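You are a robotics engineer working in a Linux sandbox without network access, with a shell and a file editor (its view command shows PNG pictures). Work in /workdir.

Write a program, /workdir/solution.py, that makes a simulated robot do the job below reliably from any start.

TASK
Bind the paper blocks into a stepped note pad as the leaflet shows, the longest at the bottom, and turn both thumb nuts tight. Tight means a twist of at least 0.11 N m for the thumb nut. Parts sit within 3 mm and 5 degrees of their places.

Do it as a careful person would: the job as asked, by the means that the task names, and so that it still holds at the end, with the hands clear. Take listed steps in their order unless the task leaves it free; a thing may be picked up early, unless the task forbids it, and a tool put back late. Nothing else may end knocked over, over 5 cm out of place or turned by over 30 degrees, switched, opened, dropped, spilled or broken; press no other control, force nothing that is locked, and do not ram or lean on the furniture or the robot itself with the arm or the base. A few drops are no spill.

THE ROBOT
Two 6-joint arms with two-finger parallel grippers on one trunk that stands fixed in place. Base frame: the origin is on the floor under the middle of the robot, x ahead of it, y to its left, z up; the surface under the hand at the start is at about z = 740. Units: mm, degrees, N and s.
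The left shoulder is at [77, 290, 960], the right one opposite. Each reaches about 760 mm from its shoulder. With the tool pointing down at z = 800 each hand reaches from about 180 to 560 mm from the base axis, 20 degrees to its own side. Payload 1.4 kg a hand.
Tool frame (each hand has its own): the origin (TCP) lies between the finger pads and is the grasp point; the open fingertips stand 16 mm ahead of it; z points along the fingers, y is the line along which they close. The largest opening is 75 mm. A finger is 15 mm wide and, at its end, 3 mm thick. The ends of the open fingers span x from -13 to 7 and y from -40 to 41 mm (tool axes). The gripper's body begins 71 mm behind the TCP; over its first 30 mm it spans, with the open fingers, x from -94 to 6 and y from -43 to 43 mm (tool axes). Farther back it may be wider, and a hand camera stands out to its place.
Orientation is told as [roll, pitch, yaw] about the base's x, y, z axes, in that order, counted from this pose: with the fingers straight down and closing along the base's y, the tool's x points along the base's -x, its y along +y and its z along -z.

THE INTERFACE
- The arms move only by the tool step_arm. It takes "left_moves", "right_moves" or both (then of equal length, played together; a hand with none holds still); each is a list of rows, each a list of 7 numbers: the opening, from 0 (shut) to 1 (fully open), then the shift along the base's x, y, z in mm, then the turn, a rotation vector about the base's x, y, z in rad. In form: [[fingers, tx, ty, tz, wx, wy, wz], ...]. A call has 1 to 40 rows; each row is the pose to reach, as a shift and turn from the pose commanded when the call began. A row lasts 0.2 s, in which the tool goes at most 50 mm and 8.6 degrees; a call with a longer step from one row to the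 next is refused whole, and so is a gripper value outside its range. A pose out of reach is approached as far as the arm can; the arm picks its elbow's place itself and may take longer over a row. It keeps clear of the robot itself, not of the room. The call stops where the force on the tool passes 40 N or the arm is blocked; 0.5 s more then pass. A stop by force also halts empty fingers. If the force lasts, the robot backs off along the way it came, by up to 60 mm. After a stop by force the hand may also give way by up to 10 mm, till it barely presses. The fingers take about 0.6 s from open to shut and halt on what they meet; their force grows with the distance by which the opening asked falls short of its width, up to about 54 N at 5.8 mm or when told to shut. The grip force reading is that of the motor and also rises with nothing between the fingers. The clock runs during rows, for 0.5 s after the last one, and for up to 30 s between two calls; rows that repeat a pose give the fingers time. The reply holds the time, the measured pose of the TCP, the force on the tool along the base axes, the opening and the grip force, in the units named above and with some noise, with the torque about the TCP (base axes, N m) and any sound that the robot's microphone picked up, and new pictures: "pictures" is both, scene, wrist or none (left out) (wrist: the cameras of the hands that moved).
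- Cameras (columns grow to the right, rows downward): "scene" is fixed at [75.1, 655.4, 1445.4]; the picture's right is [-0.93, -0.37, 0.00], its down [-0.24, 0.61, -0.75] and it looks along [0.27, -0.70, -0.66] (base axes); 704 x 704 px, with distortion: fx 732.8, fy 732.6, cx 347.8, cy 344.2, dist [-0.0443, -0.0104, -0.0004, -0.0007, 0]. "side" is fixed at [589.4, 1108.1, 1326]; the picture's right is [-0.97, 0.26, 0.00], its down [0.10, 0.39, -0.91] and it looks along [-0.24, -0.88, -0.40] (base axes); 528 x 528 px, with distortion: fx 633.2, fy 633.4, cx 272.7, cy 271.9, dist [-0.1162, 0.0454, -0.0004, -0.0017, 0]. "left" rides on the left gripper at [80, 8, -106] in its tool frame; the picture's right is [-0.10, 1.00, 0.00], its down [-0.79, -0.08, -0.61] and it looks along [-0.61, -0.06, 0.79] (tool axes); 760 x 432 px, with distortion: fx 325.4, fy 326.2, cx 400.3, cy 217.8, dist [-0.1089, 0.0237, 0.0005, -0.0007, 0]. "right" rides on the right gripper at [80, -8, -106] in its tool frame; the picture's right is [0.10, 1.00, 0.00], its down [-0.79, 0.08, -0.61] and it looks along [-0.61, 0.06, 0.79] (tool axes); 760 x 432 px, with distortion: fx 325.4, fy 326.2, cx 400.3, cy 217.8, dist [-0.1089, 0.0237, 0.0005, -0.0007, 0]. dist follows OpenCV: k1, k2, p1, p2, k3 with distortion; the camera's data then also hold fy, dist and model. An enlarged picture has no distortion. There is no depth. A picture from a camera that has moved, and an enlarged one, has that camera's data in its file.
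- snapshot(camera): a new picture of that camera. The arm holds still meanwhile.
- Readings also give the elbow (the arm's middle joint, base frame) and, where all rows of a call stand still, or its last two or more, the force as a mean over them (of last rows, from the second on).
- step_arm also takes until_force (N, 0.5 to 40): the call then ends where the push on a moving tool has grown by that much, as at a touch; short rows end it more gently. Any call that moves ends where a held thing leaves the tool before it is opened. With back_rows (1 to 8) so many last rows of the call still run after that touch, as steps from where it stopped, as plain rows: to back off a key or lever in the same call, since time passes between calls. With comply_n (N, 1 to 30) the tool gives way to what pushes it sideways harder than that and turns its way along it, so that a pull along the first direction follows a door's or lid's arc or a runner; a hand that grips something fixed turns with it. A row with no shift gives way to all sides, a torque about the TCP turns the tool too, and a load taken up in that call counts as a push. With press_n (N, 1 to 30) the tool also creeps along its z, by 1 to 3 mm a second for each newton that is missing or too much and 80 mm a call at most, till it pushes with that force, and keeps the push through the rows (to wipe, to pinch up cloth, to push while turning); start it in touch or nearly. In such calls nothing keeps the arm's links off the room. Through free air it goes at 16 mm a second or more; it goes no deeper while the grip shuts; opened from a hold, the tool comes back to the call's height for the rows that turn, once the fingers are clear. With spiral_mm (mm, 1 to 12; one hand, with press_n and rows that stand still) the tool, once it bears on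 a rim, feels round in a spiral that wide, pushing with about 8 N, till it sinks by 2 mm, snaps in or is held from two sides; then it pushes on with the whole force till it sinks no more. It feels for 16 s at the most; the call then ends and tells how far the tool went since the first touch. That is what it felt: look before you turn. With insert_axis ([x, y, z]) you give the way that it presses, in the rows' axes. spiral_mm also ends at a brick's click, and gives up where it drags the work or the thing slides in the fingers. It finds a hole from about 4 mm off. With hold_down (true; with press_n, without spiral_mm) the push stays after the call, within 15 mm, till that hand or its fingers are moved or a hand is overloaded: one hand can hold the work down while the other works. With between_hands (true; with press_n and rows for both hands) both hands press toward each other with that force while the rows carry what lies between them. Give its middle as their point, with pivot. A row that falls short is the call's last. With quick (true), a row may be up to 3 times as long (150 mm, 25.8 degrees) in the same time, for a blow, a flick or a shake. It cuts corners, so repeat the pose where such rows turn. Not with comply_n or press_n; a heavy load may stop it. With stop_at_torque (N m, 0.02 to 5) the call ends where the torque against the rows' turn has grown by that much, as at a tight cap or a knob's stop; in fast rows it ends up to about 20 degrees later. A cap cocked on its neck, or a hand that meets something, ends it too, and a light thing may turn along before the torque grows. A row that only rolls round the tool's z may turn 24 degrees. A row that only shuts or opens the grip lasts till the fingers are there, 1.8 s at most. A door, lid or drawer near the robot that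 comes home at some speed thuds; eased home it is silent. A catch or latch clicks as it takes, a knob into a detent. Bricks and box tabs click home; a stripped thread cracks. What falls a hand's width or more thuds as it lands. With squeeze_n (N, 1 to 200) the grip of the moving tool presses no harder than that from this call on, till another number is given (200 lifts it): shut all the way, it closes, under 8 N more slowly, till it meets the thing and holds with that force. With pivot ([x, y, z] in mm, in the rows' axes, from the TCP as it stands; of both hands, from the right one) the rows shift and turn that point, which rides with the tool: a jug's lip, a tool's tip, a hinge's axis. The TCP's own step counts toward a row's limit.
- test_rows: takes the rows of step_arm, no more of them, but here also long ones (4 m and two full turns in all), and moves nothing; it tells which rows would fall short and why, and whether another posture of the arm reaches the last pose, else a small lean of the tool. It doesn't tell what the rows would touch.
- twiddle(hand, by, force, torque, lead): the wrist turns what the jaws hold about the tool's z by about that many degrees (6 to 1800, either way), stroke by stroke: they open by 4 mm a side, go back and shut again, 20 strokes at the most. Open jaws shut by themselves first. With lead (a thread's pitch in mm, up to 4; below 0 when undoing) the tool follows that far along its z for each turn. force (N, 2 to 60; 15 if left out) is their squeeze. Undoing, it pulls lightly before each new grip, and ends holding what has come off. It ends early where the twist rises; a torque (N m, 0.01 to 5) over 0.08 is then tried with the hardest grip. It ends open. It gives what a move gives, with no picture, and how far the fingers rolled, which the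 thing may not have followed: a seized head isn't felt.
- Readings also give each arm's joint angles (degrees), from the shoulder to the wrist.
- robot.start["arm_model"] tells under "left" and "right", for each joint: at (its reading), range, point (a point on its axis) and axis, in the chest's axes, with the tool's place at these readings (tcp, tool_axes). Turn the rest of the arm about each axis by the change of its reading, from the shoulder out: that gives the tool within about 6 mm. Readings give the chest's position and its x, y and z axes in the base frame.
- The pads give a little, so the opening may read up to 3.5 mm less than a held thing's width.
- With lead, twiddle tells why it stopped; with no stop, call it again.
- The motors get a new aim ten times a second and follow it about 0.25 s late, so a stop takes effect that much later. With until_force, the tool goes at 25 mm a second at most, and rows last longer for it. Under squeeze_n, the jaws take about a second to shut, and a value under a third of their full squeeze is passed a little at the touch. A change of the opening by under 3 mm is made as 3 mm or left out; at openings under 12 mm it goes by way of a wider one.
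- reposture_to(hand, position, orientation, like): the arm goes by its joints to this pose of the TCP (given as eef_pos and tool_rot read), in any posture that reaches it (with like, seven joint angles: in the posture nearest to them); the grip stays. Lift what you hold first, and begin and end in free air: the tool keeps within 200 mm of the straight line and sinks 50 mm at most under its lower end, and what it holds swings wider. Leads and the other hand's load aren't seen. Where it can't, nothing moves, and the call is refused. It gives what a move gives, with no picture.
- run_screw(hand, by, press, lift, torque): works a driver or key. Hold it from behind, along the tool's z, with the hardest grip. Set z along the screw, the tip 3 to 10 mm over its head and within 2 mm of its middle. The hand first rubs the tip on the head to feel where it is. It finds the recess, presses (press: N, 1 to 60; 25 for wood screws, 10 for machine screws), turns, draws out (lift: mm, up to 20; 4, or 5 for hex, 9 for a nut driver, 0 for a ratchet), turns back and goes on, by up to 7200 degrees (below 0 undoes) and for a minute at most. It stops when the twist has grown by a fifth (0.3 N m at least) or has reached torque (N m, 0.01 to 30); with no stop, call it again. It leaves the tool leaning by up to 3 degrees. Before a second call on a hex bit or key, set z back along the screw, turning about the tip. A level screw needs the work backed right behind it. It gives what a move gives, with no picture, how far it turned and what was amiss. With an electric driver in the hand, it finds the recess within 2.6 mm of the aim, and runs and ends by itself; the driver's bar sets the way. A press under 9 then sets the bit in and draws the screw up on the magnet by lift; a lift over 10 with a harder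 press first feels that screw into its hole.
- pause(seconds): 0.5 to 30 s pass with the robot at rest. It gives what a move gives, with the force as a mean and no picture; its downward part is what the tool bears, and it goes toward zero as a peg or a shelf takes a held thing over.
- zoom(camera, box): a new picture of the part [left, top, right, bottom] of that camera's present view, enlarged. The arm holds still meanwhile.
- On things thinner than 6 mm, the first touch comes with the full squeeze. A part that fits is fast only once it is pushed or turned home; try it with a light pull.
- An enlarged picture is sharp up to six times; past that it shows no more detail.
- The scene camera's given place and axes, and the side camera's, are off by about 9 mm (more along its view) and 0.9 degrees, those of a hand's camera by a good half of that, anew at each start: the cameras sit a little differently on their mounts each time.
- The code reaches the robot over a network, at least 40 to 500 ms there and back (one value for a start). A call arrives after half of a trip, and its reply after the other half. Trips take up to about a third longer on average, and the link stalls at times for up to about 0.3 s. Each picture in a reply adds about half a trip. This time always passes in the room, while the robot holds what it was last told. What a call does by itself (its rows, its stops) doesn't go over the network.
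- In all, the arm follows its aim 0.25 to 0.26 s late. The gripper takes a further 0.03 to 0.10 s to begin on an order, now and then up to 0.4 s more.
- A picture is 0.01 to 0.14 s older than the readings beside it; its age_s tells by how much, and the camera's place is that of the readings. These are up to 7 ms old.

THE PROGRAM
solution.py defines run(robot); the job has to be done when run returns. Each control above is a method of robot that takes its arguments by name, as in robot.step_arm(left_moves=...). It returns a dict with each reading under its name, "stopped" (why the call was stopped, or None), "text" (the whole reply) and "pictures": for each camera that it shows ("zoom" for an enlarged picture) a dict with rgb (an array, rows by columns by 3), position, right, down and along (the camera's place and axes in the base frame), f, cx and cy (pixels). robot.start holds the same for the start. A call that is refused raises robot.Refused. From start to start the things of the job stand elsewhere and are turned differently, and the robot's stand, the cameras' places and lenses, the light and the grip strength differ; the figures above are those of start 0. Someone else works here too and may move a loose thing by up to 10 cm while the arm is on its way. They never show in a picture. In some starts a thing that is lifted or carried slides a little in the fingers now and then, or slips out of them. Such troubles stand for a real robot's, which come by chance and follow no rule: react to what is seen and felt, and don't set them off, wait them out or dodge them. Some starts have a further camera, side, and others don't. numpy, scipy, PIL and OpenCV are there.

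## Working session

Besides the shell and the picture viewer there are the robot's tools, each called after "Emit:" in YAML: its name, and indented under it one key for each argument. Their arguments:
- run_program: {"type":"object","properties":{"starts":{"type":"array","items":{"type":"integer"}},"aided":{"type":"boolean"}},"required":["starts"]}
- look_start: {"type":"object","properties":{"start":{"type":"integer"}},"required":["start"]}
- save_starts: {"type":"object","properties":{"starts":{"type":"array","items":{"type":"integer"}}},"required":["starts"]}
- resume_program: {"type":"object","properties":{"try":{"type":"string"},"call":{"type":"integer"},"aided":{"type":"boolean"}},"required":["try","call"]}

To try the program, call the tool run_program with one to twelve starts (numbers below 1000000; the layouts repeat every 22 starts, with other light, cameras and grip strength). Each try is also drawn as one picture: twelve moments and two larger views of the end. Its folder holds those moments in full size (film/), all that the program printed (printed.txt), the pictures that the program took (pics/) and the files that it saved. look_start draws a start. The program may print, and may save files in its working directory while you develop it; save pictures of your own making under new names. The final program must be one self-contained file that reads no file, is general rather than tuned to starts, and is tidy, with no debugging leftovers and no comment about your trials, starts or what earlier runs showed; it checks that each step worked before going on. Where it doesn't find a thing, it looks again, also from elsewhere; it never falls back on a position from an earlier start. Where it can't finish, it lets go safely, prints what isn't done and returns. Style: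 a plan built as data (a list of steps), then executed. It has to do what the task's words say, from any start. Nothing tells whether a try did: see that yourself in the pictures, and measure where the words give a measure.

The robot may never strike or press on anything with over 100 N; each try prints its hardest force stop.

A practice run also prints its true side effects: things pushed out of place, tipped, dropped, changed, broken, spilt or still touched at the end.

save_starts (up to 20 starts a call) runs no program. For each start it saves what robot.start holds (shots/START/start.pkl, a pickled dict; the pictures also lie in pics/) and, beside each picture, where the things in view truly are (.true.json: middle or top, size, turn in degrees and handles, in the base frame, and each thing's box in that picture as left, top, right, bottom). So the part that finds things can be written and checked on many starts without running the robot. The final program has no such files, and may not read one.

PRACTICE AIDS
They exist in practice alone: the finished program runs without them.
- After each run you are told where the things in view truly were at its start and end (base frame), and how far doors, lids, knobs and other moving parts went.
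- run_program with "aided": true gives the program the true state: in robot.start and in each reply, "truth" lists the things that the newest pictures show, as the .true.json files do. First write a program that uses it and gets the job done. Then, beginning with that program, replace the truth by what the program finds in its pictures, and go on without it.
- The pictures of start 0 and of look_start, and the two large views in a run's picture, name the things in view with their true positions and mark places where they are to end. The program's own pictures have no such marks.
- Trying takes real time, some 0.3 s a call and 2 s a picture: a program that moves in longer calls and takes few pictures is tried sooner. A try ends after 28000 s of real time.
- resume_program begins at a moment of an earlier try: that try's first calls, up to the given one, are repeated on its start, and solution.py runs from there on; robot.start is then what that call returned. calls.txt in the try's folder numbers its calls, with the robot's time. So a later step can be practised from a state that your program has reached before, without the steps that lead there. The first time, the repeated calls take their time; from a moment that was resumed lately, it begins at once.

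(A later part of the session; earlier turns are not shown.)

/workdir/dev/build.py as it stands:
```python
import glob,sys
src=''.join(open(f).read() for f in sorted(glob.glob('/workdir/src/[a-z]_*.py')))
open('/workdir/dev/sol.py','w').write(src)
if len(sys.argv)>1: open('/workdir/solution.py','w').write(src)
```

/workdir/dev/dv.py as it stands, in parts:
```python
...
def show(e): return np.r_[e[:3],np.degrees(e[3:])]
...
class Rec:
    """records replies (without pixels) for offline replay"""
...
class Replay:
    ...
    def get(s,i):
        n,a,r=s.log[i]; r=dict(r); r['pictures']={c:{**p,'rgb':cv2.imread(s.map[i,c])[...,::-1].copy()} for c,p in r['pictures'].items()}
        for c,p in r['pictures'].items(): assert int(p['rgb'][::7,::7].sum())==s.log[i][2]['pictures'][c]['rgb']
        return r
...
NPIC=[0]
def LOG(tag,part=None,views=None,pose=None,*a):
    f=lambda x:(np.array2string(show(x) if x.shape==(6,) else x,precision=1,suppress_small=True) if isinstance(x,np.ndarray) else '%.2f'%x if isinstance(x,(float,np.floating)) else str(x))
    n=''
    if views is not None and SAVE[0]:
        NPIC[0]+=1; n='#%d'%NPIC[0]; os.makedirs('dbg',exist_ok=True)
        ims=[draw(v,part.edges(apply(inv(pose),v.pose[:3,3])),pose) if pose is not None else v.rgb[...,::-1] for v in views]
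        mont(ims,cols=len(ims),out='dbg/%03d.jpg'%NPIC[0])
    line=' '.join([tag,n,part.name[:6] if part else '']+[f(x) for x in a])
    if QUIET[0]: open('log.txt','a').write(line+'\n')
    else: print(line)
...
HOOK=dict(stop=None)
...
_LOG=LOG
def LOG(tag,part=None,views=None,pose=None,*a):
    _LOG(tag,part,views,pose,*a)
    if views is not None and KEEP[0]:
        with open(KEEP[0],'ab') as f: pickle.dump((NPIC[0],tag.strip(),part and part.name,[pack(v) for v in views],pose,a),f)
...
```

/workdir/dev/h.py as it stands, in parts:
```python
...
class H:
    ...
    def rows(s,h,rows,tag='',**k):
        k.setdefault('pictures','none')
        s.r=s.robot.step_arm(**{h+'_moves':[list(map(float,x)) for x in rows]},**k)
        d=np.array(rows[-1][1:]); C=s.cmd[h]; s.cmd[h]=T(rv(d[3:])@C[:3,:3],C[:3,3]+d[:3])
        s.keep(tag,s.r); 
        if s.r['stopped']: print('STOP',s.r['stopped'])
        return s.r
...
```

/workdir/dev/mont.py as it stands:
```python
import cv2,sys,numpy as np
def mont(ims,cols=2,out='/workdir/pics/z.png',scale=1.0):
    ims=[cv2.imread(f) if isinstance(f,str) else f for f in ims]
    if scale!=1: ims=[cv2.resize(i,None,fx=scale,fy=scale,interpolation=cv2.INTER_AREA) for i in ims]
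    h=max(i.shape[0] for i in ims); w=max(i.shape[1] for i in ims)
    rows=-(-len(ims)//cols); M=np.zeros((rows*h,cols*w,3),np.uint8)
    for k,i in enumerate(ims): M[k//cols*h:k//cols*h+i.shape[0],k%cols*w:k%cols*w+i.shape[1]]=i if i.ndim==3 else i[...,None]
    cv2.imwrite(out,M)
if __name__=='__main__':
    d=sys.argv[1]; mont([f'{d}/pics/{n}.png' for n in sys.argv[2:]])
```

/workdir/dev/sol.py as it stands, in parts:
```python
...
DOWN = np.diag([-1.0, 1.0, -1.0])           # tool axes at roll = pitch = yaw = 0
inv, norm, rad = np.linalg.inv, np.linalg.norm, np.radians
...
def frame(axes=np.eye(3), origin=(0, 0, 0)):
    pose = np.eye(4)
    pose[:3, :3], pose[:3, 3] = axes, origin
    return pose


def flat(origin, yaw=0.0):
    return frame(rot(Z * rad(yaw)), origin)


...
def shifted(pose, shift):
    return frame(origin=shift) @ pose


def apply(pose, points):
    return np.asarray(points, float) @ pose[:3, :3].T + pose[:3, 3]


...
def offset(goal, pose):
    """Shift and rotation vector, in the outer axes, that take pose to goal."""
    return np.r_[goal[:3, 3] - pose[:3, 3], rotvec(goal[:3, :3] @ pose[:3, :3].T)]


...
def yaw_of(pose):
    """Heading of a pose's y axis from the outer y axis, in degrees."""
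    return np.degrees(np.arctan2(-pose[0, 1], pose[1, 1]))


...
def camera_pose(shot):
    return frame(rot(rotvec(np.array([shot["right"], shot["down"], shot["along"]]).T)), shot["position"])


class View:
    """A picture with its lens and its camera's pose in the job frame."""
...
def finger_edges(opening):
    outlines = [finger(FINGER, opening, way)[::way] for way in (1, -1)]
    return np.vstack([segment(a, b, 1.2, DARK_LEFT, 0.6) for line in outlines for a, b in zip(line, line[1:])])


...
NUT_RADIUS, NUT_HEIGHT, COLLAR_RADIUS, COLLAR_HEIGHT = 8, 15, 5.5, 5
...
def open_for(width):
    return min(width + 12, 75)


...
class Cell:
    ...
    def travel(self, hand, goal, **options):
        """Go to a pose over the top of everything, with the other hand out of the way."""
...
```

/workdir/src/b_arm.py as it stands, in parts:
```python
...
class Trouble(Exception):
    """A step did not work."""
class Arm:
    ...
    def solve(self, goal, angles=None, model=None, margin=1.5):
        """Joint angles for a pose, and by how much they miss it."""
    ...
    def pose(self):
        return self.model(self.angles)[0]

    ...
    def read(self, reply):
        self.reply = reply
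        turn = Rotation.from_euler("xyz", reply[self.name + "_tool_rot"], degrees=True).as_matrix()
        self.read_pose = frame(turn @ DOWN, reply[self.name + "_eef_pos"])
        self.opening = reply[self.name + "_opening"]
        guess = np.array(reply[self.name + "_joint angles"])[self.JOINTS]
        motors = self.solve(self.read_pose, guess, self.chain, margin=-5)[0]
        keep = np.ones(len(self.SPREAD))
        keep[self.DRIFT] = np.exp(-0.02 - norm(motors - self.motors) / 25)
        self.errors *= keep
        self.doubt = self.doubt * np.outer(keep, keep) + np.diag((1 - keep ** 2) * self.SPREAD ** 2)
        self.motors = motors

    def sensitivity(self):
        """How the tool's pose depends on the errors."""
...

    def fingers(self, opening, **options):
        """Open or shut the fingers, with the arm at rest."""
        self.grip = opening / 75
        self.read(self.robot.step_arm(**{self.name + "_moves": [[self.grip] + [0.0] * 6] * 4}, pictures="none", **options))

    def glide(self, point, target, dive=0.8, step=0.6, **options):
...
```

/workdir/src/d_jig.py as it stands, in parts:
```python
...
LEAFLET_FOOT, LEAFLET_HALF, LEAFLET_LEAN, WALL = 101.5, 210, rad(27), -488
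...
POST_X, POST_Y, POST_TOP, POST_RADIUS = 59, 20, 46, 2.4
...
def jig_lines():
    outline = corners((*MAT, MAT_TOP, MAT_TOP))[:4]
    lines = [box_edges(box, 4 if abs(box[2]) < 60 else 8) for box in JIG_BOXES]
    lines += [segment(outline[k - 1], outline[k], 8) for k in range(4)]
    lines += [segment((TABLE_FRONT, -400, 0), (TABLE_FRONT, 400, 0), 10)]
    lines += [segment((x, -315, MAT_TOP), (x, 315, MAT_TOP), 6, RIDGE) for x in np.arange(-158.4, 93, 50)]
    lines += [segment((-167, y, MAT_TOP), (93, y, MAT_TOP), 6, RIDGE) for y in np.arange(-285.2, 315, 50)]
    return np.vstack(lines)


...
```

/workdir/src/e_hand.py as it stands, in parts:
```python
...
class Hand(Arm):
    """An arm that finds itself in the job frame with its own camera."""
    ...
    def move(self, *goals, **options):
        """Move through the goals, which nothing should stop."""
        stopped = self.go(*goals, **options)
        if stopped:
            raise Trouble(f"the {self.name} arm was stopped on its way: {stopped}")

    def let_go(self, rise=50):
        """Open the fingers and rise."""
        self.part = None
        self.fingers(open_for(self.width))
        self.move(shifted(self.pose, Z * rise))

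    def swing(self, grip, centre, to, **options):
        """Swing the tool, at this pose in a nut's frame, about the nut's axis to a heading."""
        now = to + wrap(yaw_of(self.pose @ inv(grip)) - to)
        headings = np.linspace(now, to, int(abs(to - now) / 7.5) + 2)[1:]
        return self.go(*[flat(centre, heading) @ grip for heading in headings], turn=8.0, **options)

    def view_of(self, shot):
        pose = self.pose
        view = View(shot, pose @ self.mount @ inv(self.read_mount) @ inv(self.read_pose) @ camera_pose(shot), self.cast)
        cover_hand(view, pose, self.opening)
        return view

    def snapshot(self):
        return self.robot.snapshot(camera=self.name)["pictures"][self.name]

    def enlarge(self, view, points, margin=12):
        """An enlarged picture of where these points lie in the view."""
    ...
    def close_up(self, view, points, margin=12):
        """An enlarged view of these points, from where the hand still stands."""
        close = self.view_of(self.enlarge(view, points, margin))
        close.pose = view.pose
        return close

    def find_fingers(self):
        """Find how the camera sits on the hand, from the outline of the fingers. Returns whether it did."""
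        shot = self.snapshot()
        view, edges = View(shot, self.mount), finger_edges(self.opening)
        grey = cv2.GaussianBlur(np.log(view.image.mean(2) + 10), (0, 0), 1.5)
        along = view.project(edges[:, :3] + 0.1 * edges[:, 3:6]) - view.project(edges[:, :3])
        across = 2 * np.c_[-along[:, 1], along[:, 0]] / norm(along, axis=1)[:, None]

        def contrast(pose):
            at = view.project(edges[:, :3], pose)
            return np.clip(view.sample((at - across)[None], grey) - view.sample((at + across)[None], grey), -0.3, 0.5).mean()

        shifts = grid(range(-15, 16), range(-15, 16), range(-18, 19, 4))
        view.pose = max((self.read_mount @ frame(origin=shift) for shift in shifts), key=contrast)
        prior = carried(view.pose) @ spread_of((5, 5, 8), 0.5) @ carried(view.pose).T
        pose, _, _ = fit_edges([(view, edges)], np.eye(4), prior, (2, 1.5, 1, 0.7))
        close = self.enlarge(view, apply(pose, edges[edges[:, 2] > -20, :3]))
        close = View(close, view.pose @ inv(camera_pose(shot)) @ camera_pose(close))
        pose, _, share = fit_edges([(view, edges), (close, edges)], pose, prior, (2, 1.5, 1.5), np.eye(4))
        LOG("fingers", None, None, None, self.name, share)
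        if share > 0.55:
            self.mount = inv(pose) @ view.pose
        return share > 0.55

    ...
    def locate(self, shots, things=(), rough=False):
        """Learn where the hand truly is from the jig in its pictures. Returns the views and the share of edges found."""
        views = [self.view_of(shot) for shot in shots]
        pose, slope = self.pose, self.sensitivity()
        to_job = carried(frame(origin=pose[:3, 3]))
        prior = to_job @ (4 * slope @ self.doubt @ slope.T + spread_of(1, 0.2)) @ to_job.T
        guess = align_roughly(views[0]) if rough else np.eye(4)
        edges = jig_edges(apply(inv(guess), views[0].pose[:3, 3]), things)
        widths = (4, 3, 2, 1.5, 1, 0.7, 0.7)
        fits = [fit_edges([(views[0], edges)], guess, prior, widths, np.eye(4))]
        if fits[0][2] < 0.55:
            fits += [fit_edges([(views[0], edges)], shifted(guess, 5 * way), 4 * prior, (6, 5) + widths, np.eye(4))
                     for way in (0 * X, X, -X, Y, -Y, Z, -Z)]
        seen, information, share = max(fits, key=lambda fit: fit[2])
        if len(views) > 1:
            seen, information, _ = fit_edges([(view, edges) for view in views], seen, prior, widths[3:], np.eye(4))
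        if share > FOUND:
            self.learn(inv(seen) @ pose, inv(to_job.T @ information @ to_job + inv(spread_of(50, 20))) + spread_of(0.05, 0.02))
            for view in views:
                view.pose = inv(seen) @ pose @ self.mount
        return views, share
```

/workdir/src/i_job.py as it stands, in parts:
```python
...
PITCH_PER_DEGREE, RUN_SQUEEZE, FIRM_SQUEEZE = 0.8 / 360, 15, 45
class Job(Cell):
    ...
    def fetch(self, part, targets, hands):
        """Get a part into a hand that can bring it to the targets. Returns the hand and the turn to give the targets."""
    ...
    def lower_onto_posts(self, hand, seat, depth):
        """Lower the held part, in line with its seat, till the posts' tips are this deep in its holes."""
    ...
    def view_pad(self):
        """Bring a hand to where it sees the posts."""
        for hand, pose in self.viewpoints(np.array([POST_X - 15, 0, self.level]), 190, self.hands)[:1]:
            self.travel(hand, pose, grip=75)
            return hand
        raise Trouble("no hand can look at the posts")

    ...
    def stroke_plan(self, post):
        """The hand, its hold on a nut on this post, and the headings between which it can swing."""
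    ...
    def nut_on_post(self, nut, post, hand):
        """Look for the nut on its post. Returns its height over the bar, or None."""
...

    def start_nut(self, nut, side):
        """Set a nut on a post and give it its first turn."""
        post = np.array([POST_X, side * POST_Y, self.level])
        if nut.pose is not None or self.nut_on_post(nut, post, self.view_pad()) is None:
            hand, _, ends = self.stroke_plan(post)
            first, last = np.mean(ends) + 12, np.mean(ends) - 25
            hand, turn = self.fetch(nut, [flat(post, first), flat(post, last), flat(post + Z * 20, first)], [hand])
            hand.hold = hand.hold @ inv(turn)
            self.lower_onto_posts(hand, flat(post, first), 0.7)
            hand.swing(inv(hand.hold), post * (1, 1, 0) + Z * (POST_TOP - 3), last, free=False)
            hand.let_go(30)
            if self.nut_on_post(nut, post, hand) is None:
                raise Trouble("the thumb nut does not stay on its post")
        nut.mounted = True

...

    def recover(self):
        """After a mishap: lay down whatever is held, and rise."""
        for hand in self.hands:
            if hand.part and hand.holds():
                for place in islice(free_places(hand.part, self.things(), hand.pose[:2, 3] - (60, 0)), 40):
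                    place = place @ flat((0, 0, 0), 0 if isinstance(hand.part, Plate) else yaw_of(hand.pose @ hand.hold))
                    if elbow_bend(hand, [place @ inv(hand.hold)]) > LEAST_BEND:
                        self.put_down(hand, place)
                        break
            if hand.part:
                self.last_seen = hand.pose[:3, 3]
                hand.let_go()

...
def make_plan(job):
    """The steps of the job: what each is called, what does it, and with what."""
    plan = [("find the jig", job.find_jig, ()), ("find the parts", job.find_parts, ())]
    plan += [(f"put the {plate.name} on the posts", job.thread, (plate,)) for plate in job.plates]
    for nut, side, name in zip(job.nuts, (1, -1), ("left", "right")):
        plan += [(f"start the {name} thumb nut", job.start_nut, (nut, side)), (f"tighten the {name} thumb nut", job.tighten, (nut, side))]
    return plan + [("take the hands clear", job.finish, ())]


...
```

```bash
cd /workdir/dev; cat > k9.py <<'E'
from dv import *
for run,upto in (('034',330),('037',140)):
  rb=Replay(run); st=Replay('034').start
  hs={n:Hand(Replay('034'),n) for n in('left','right')}
  for h in hs.values(): print(h.name,h.read_mount[:3,3])
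  c=0
  for i,(n,k,r) in enumerate(rb.log[:upto]):
    if n=='step_arm':
        h=hs['left' if 'left_moves' in k else 'right']; h.read(r); rows=k[h.name+'_moves']
    elif n=='snapshot':
        c+=1
        if c%3: continue
        p=r['pictures'][h.name]; D=camera_pose(p)@inv(h.read_mount)
        print(i,h.name,list(r.keys()),show(offset(D,h.read_pose)).round(2),'tool',(inv(h.read_pose)@D)[:3,3].round(1),'last',np.round(rows[-1][1:4]),p.get('age_s'))
E
python3 k9.py | cut -c1-200
```

```text
left [  78.39    7.64 -106.21]
right [  80.01   -7.5  -107.25]
9 right ['stopped', 'text', 'taken', 'pictures'] [ 0.56  0.03  0.46 -0.01  0.01 -0.06] tool [-0.7  0.  -0. ] last [ 93. 175. -72.] 0.027
24 right ['stopped', 'text', 'taken', 'pictures'] [ 0.05  0.1  -0.1   0.04 -0.03 -0.01] tool [-0.   0.1  0.1] last [112.  -4.  18.] 0.042
42 right ['stopped', 'text', 'taken', 'pictures'] [ 0.08  0.19 -0.29 -0.02  0.04 -0.09] tool [-0.1  0.2  0.3] last [ 187.  121. -106.] 0.044
49 left ['stopped', 'text', 'taken', 'pictures'] [-0.55 -0.19 -0.03  0.01 -0.03 -0.06] tool [ 0.5 -0.2  0.1] last [ 185. -104. -109.] 0.039
58 left ['stopped', 'text', 'taken', 'pictures'] [-0.32 -0.32 -0.09  0.03 -0.03 -0.06] tool [ 0.3 -0.3  0.1] last [  88.  -55. -108.] 0.052
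66 left ['stopped', 'text', 'taken', 'pictures'] [-0.54 -0.16 -0.28  0.03  0.01  0.01] tool [ 0.6 -0.2  0.2] last [247. -44. -93.] 0.051
75 left ['stopped', 'text', 'taken', 'pictures'] [-0.31 -0.86 -0.64 -0.02  0.06 -0.01] tool [ 0.8 -0.6  0.5] last [ 241. -199.  -92.] 0.026
83 right ['stopped', 'text', 'taken', 'pictures'] [ 0.07  0.33 -0.5  -0.03  0.04 -0.07] tool [-0.2  0.2  0.5] last [   2. -124.    2.] 0.042
91 right ['stopped', 'text', 'taken', 'pictures'] [ 0.2   0.29 -0.29  0.04  0.04 -0.05] tool [-0.3  0.1  0.3] last [  77.   53. -107.] 0.038
102 left ['stopped', 'text', 'taken', 'pictures'] [-0.66  0.23 -0.52 -0.02 -0.06 -0.04] tool [0.8 0.2 0.3] last [-5.  2.  2.] 0.02
114 left ['stopped', 'text', 'taken', 'pictures'] [-0.48 -0.39 -0.67  0.01 -0.01  0.01] tool [ 0.6 -0.4  0.5] last [-0. -0. -7.] 0.022
127 left ['stopped', 'text', 'taken', 'pictures'] [-0.51 -0.07 -0.57  0.05 -0.06 -0.01] tool [ 0.6 -0.1  0.4] last [ 2.  0. 58.] 0.024
139 right ['stopped', 'text', 'taken', 'pictures'] [ 0.42 -0.    0.42 -0.01 -0.03 -0.02] tool [-0.6  0.  -0.2] last [-3. -1. -7.] 0.033
149 right ['stopped', 'text', 'taken', 'pictures'] [ 0.59 -0.31  0.47  0.05  0.03  0.03] tool [-0.7 -0.3 -0.2] last [-4.  2. -9.] 0.046
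161 right ['stopped', 'text', 'taken', 'pictures'] [ 0.61 -0.16  0.13  0.05 -0.02  0.05] tool [-0.6 -0.2  0.1] last [  18. -100.  -23.] 0.038
174 right ['stopped', 'text', 'taken', 'pictures'] [ 0.55 -0.19  0.35 -0.01 -0.05 -0.01] tool [-0.7 -0.2 -0.1] last [ -5.   2. -10.] 0.027
187 left ['stopped', 'text', 'taken', 'pictures'] [-0.48 -0.12 -0.9  -0.01  0.    0.05] tool [ 0.8 -0.1  0.7] last [ 264. -129. -173.] 0.045
200 left ['stopped', 'text', 'taken', 'pictures'] [-0.45 -0.1  -0.74 -0.04 -0.05  0.05] tool [ 0.7 -0.1  0.5] last [-2.  2. -9.] 0.047
212 left ['stopped', 'text', 'taken', 'pictures'] [-0.26 -0.21 -0.84 -0.03  0.03  0.02] tool [ 0.5 -0.2  0.7] last [-0. -0. -7.] 0.046
226 right ['stopped', 'text', 'taken', 'pictures'] [ 0.45 -0.21  0.45 -0.    0.03 -0.01] tool [-0.6 -0.2 -0.2] last [ 1.  1. -5.] 0.044
238 right ['stopped', 'text', 'taken', 'pictures'] [ 0.46 -0.32  0.09  0.04  0.02 -0.02] tool [-0.5 -0.3  0.1] last [ 0.  0. -8.] 0.033
252 left ['stopped', 'text', 'taken', 'pictures'] [-0.36 -0.33 -0.84 -0.07 -0.04  0.06] tool [ 0.7 -0.3  0.6] last [-0.  1. -6.] 0.035
264 left ['stopped', 'text', 'taken', 'pictures'] [-0.33 -0.08 -0.84 -0.   -0.02  0.01] tool [ 0.6 -0.1  0.6] last [ 0. -0. -7.] 0.024
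278 right ['stopped', 'text', 'taken', 'pictures'] [ 0.45  0.1   0.18  0.01 -0.02  0.01] tool [-0.5  0.1  0. ] last [-1.  3. -6.] 0.049
290 right ['stopped', 'text', 'taken', 'pictures'] [ 0.42  0.04 -0.38 -0.08  0.03  0.  ] tool [-0.2  0.   0.5] last [ 1. -1. -7.] 0.048
304 left ['stopped', 'text', 'taken', 'pictures'] [-0.47 -0.07 -0.8  -0.03  0.01  0.01] tool [ 0.7 -0.1  0.5] last [-0. -0. -6.] 0.023
316 left ['stopped', 'text', 'taken', 'pictures'] [-0.52 -0.32 -0.48  0.   -0.02 -0.01] tool [ 0.7 -0.3  0.2] last [ 0. -0. -8.] 0.038
328 left ['stopped', 'text', 'taken', 'pictures'] [-0.41 -0.39 -0.92 -0.02 -0.08  0.05] tool [ 0.7 -0.4  0.7] last [ -2.   2. -11.] 0.044
left [  78.39    7.64 -106.21]
right [  80.01   -7.5  -107.25]
10 left ['stopped', 'text', 'taken', 'pictures'] [-0.4   0.05 -0.66 -0.03 -0.01  0.07] tool [ 0.7 -0.1  0.4] last [232. -19.  24.] 0.05
22 left ['stopped', 'text', 'taken', 'pictures'] [ 0.37  1.11 -1.19 -0.05  0.07  0.09] tool [0.6 1.2 1. ] last [ -3.  -1. -11.] 0.022
34 left ['stopped', 'text', 'taken', 'pictures'] [-0.21  0.26 -0.62 -0.   -0.07  0.04] tool [0.5 0.2 0.4] last [ 0. -1. -6.] 0.034
46 left ['stopped', 'text', 'taken', 'pictures'] [-0.11  0.1  -0.56 -0.06 -0.    0.07] tool [0.4 0.1 0.4] last [ -2.   1. -12.] 0.02
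58 left ['stopped', 'text', 'taken', 'pictures'] [ 0.06  0.29 -0.71 -0.08 -0.05 -0.03] tool [0.5 0.3 0.5] last [ -7.   1. -16.] 0.019
99 left ['stopped', 'text', 'taken', 'pictures'] [-0.38 -0.47 -1.08  0.04 -0.    0.05] tool [ 1.1 -0.3  0.6] last [-8. -9. -3.] 0.028
```

```bash
cd /workdir; python3 - <<'E'
p='src/b_arm.py'; s=open(p).read()
s=s.replace('''        self.read_pose = frame(turn @ DOWN, reply[self.name + "_eef_pos"])
        self.opening = reply[self.name + "_opening"]
        guess = np.array(reply[self.name + "_joint angles"])[self.JOINTS]
        motors = self.solve(self.read_pose, guess, self.chain, margin=-5)[0]
        keep = np.ones(len(self.SPREAD))
        keep[self.DRIFT] = np.exp(-0.02 - norm(motors - self.motors) / 25)
''','''        self.opening = reply[self.name + "_opening"]
        self.note(frame(turn @ DOWN, reply[self.name + "_eef_pos"]), np.array(reply[self.name + "_joint angles"])[self.JOINTS])

    def note(self, read_pose, guess):
        """Take in where the motors put the tool; guess: their angles, roughly."""
        self.read_pose = read_pose
        motors = self.solve(read_pose, guess, self.chain, margin=-5)[0]
        keep = np.ones(len(self.SPREAD))
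        keep[self.DRIFT] = np.exp(-0.02 - norm(motors - self.motors) / 25)
''')
s=s.replace('''    def fingers(self, opening, **options):
        """Open or shut the fingers, with the arm at rest."""
        self.grip = opening / 75
        self.read(self.robot.step_arm(**{self.name + "_moves": [[self.grip] + [0.0] * 6] * 4}, pictures="none", **options))
''','''    def fingers(self, opening, pictures="none", **options):
        """Open or shut the fingers, with the arm at rest."""
        self.grip = opening / 75
        self.read(self.robot.step_arm(**{self.name + "_moves": [[self.grip] + [0.0] * 6] * 3}, pictures=pictures, **options))
''')
open(p,'w').write(s)

p='src/e_hand.py'; s=open(p).read()
s=s.replace('''        view = View(shot, pose @ self.mount @ inv(self.read_mount) @ inv(self.read_pose) @ camera_pose(shot), self.cast)
''','''        view = View(shot, pose @ self.mount @ inv(self.read_pose @ self.read_mount) @ camera_pose(shot), self.cast)
''')
s=s.replace('''        return self.robot.snapshot(camera=self.name)["pictures"][self.name]
''','''        shot = self.robot.snapshot(camera=self.name)["pictures"][self.name]
        LOG("  creep", None, None, None, offset(camera_pose(shot) @ inv(self.read_mount), self.read_pose))
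        self.note(camera_pose(shot) @ inv(self.read_mount), self.motors)
        return shot
''')
s=s.replace('''        close = self.view_of(self.enlarge(view, points, margin))
        close.pose = view.pose
''','''        close = self.view_of(self.enlarge(view, points, margin))
        close.pose = view.pose @ inv(self.pose @ self.mount) @ close.pose
''')
s=s.replace('''        shot = self.snapshot()
        view, edges = View(shot, self.mount), finger_edges(self.opening)
''','''        self.fingers(75, pictures="wrist")
        shot = self.reply["pictures"][self.name]
        LOG("mount", None, None, None, self.read_mount[:3, 3], (inv(self.read_pose) @ camera_pose(shot))[:3, 3])
        self.read_mount = inv(self.read_pose) @ camera_pose(shot)
        view, edges = View(shot, self.read_mount), finger_edges(self.opening)
''')
s=s.replace('''                view.pose = inv(seen) @ pose @ self.mount
''','''                view.pose = inv(seen) @ view.pose
''')
open(p,'w').write(s)

p='src/d_jig.py'; s=open(p).read()
s=s.replace('''    return np.vstack(lines)
''','''    lines = np.vstack(lines)
    return lines[(lines[:, 0] < LEAFLET_FOOT) | (abs(lines[:, 1]) > LEAFLET_HALF + 10)]
''')
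open(p,'w').write(s)

p='src/i_job.py'; s=open(p).read()
a=s.index('    def start_nut('); b=s.index('    def recover(')
s=s[:a]+'''    def start_nut(self, nut, post):
        """Set a nut on a post and give it its first turn."""
        hand, _, ends = self.stroke_plan(post)
        first, last = np.mean(ends) + 12, np.mean(ends) - 25
        hand, turn = self.fetch(nut, [flat(post, first), flat(post, last), flat(post + Z * 20, first)], [hand])
        hand.hold = hand.hold @ inv(turn)
        self.lower_onto_posts(hand, flat(post, first), 0.7)
        hand.swing(inv(hand.hold), post * (1, 1, 0) + Z * (POST_TOP - 3), last, free=False)
        hand.let_go(30)

    def strokes(self, nut, post):
        """Bring a hand round the nut on a post. Returns functions that tell the nut's height and give it one stroke."""
        hand, grip, (first, last) = self.stroke_plan(post)
        middle = flat(post, (first + last) / 2) @ grip

        def height():
            found = self.nut_on_post(nut, post, hand)
            if found is None:
                nut.pose, nut.mounted, self.last_seen = None, False, post
                raise Trouble("the thumb nut is not on its post")
            return found

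        def stroke(squeeze, torque):
            """Returns the angle turned, and whether the twist grew by this torque."""
            centre = np.r_[post[:2], nut.pose[2, 3]]
            hand.swing(grip, centre, first)
            hand.fingers(0, squeeze_n=squeeze)
            gripped = abs(hand.opening - 2 * NUT_RADIUS) < 3
            stopped = gripped and hand.swing(grip, centre, last, free=False, stop_at_torque=torque)
            turned = first - yaw_of(hand.pose @ inv(grip))
            LOG("stroke", None, None, None, squeeze, torque, hand.opening, turned, hand.reply[hand.name + "_torque"][2],
                apply(hand.pose @ inv(grip), np.zeros(3)) - centre, bool(stopped), hand)
            hand.fingers(open_for(2 * NUT_RADIUS))
            if not gripped or stopped and "torque" not in stopped:
                raise Trouble(stopped or "the fingers miss the thumb nut")
            nut.pose[2, 3] = max(centre[2] - PITCH_PER_DEGREE * turned, post[2])
            return turned, bool(stopped)

        self.travel(hand, shifted(middle, Z * 35), grip=open_for(2 * NUT_RADIUS))
        above = height()
        hand.move(shifted(middle, Z * (above + 17)))
        hand.move(shifted(middle, Z * height()))
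        return height, stroke

    def screw_down(self, nut, side):
        """Start a nut on its post and run it down, with a light grip, till it meets the bar."""
        post = np.array([POST_X, side * POST_Y, self.level])
        if not nut.mounted and (nut.pose is not None or self.nut_on_post(nut, post, self.view_pad()) is None):
            self.start_nut(nut, post)
        nut.mounted = True
        height, stroke = self.strokes(nut, post)
        heights = [height()]
        while heights[-1] > 1:
            if len(heights) > 3 and heights[-1] > heights[-4] - 1:
                raise Trouble("the thumb nut does not run down its post")
            turned = 0
            while turned < min(1, heights[-1] - 0.3) / PITCH_PER_DEGREE:
                turned += max(stroke(RUN_SQUEEZE, 0.4)[0], 30)
            heights.append(height())

    def tighten(self, nut, side):
        """Turn a nut with a firm grip till it resists, and on till the fingers slip round it."""
        height, stroke = self.strokes(nut, np.array([POST_X, side * POST_Y, self.level]))
        for _ in range(12):
            if stroke(FIRM_SQUEEZE, 0.2)[1]:
                break
        for torque in (0.2, 0.2, 0.45, 0.45, 0.2, 0.13):
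            stroke(FIRM_SQUEEZE, torque)
        height()

'''+s[b:]
s=s.replace('''    for nut, side, name in zip(job.nuts, (1, -1), ("left", "right")):
        plan += [(f"start the {name} thumb nut", job.start_nut, (nut, side)), (f"tighten the {name} thumb nut", job.tighten, (nut, side))]
''','''    nuts = list(zip(("left", "right"), job.nuts, (1, -1)))
    plan += [(f"screw the {name} thumb nut down", job.screw_down, (nut, side)) for name, nut, side in nuts]
    plan += [(f"tighten the {name} thumb nut", job.tighten, (nut, side)) for name, nut, side in nuts[::-1] + nuts[1:]]
''')
open(p,'w').write(s)

p='dev/dv.py'; s=open(p).read()
s=s.replace('''def LOG(tag,part=None,views=None,pose=None,*a):
    _LOG(tag,part,views,pose,*a)
''','''def LOG(tag,part=None,views=None,pose=None,*a):
    if tag=='stroke':
        hand=a[-1]; a=a[:-1]
        if a[0]>20 and 'truth' in hand.robot.start:
            tr=hand.robot.snapshot(camera=hand.name).get('truth'); tr=tr['things'] if isinstance(tr,dict) else tr
            a+=([(t['centre'][1:],t['yaw']) for t in tr or [] if t['name']=='thumb nut'],)
    _LOG(tag,part,views,pose,*a)
''')
open(p,'w').write(s)
E
python3 dev/build.py; grep -n "truth" -r dev/*.py | head -8; grep -l truth runs/*/solution.py | tail -2
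```

```text
dev/c1.py:20:    for t in truth(st):
dev/cmp.py:2:# compare surveyed poses with truth
dev/dv.py:7:def truth(st):
dev/dv.py:13:    b=([t for t in truth(st) if t['name']=='back board']+[dict(centre=(543,10) if st%22==10 else (493,-90),yaw=-90)])[0]
dev/dv.py:28:        p=Plate(n,l,t,*r); T=([x for x in truth(st) if x['name']==n]+[None])[0]
dev/dv.py:137:        if a[0]>20 and 'truth' in hand.robot.start:
dev/dv.py:138:            tr=hand.robot.snapshot(camera=hand.name).get('truth'); tr=tr['things'] if isinstance(tr,dict) else tr
dev/s1.py:7:def tnuts(st): return [apply(inv(truejob(st)),np.r_[t['centre'][:2],740.85]) for t in truth(st) if t['name']=='thumb nut']
runs/025_start1/solution.py
runs/026_start1/solution.py
```

```bash
cd /workdir; grep -n "truth" runs/026_start1/solution.py | head -5; cat > solution.py <<'E'
import sys; sys.path.insert(0,'/workdir/dev')
from dv import *
def run(robot):
    HOOK.update(stop=None,most=6)
    try: sol.run(Rec(robot))
    except Stop: pass
E
sed -i "s/tr=tr\['things'\] if isinstance(tr,dict) else tr/tr=tr.get('things',[]) if isinstance(tr,dict) else tr/" dev/dv.py
```

```text
7:        r=robot.snapshot(camera='left'); t=r['truth']; t=t['things'] if isinstance(t,dict) else t
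```

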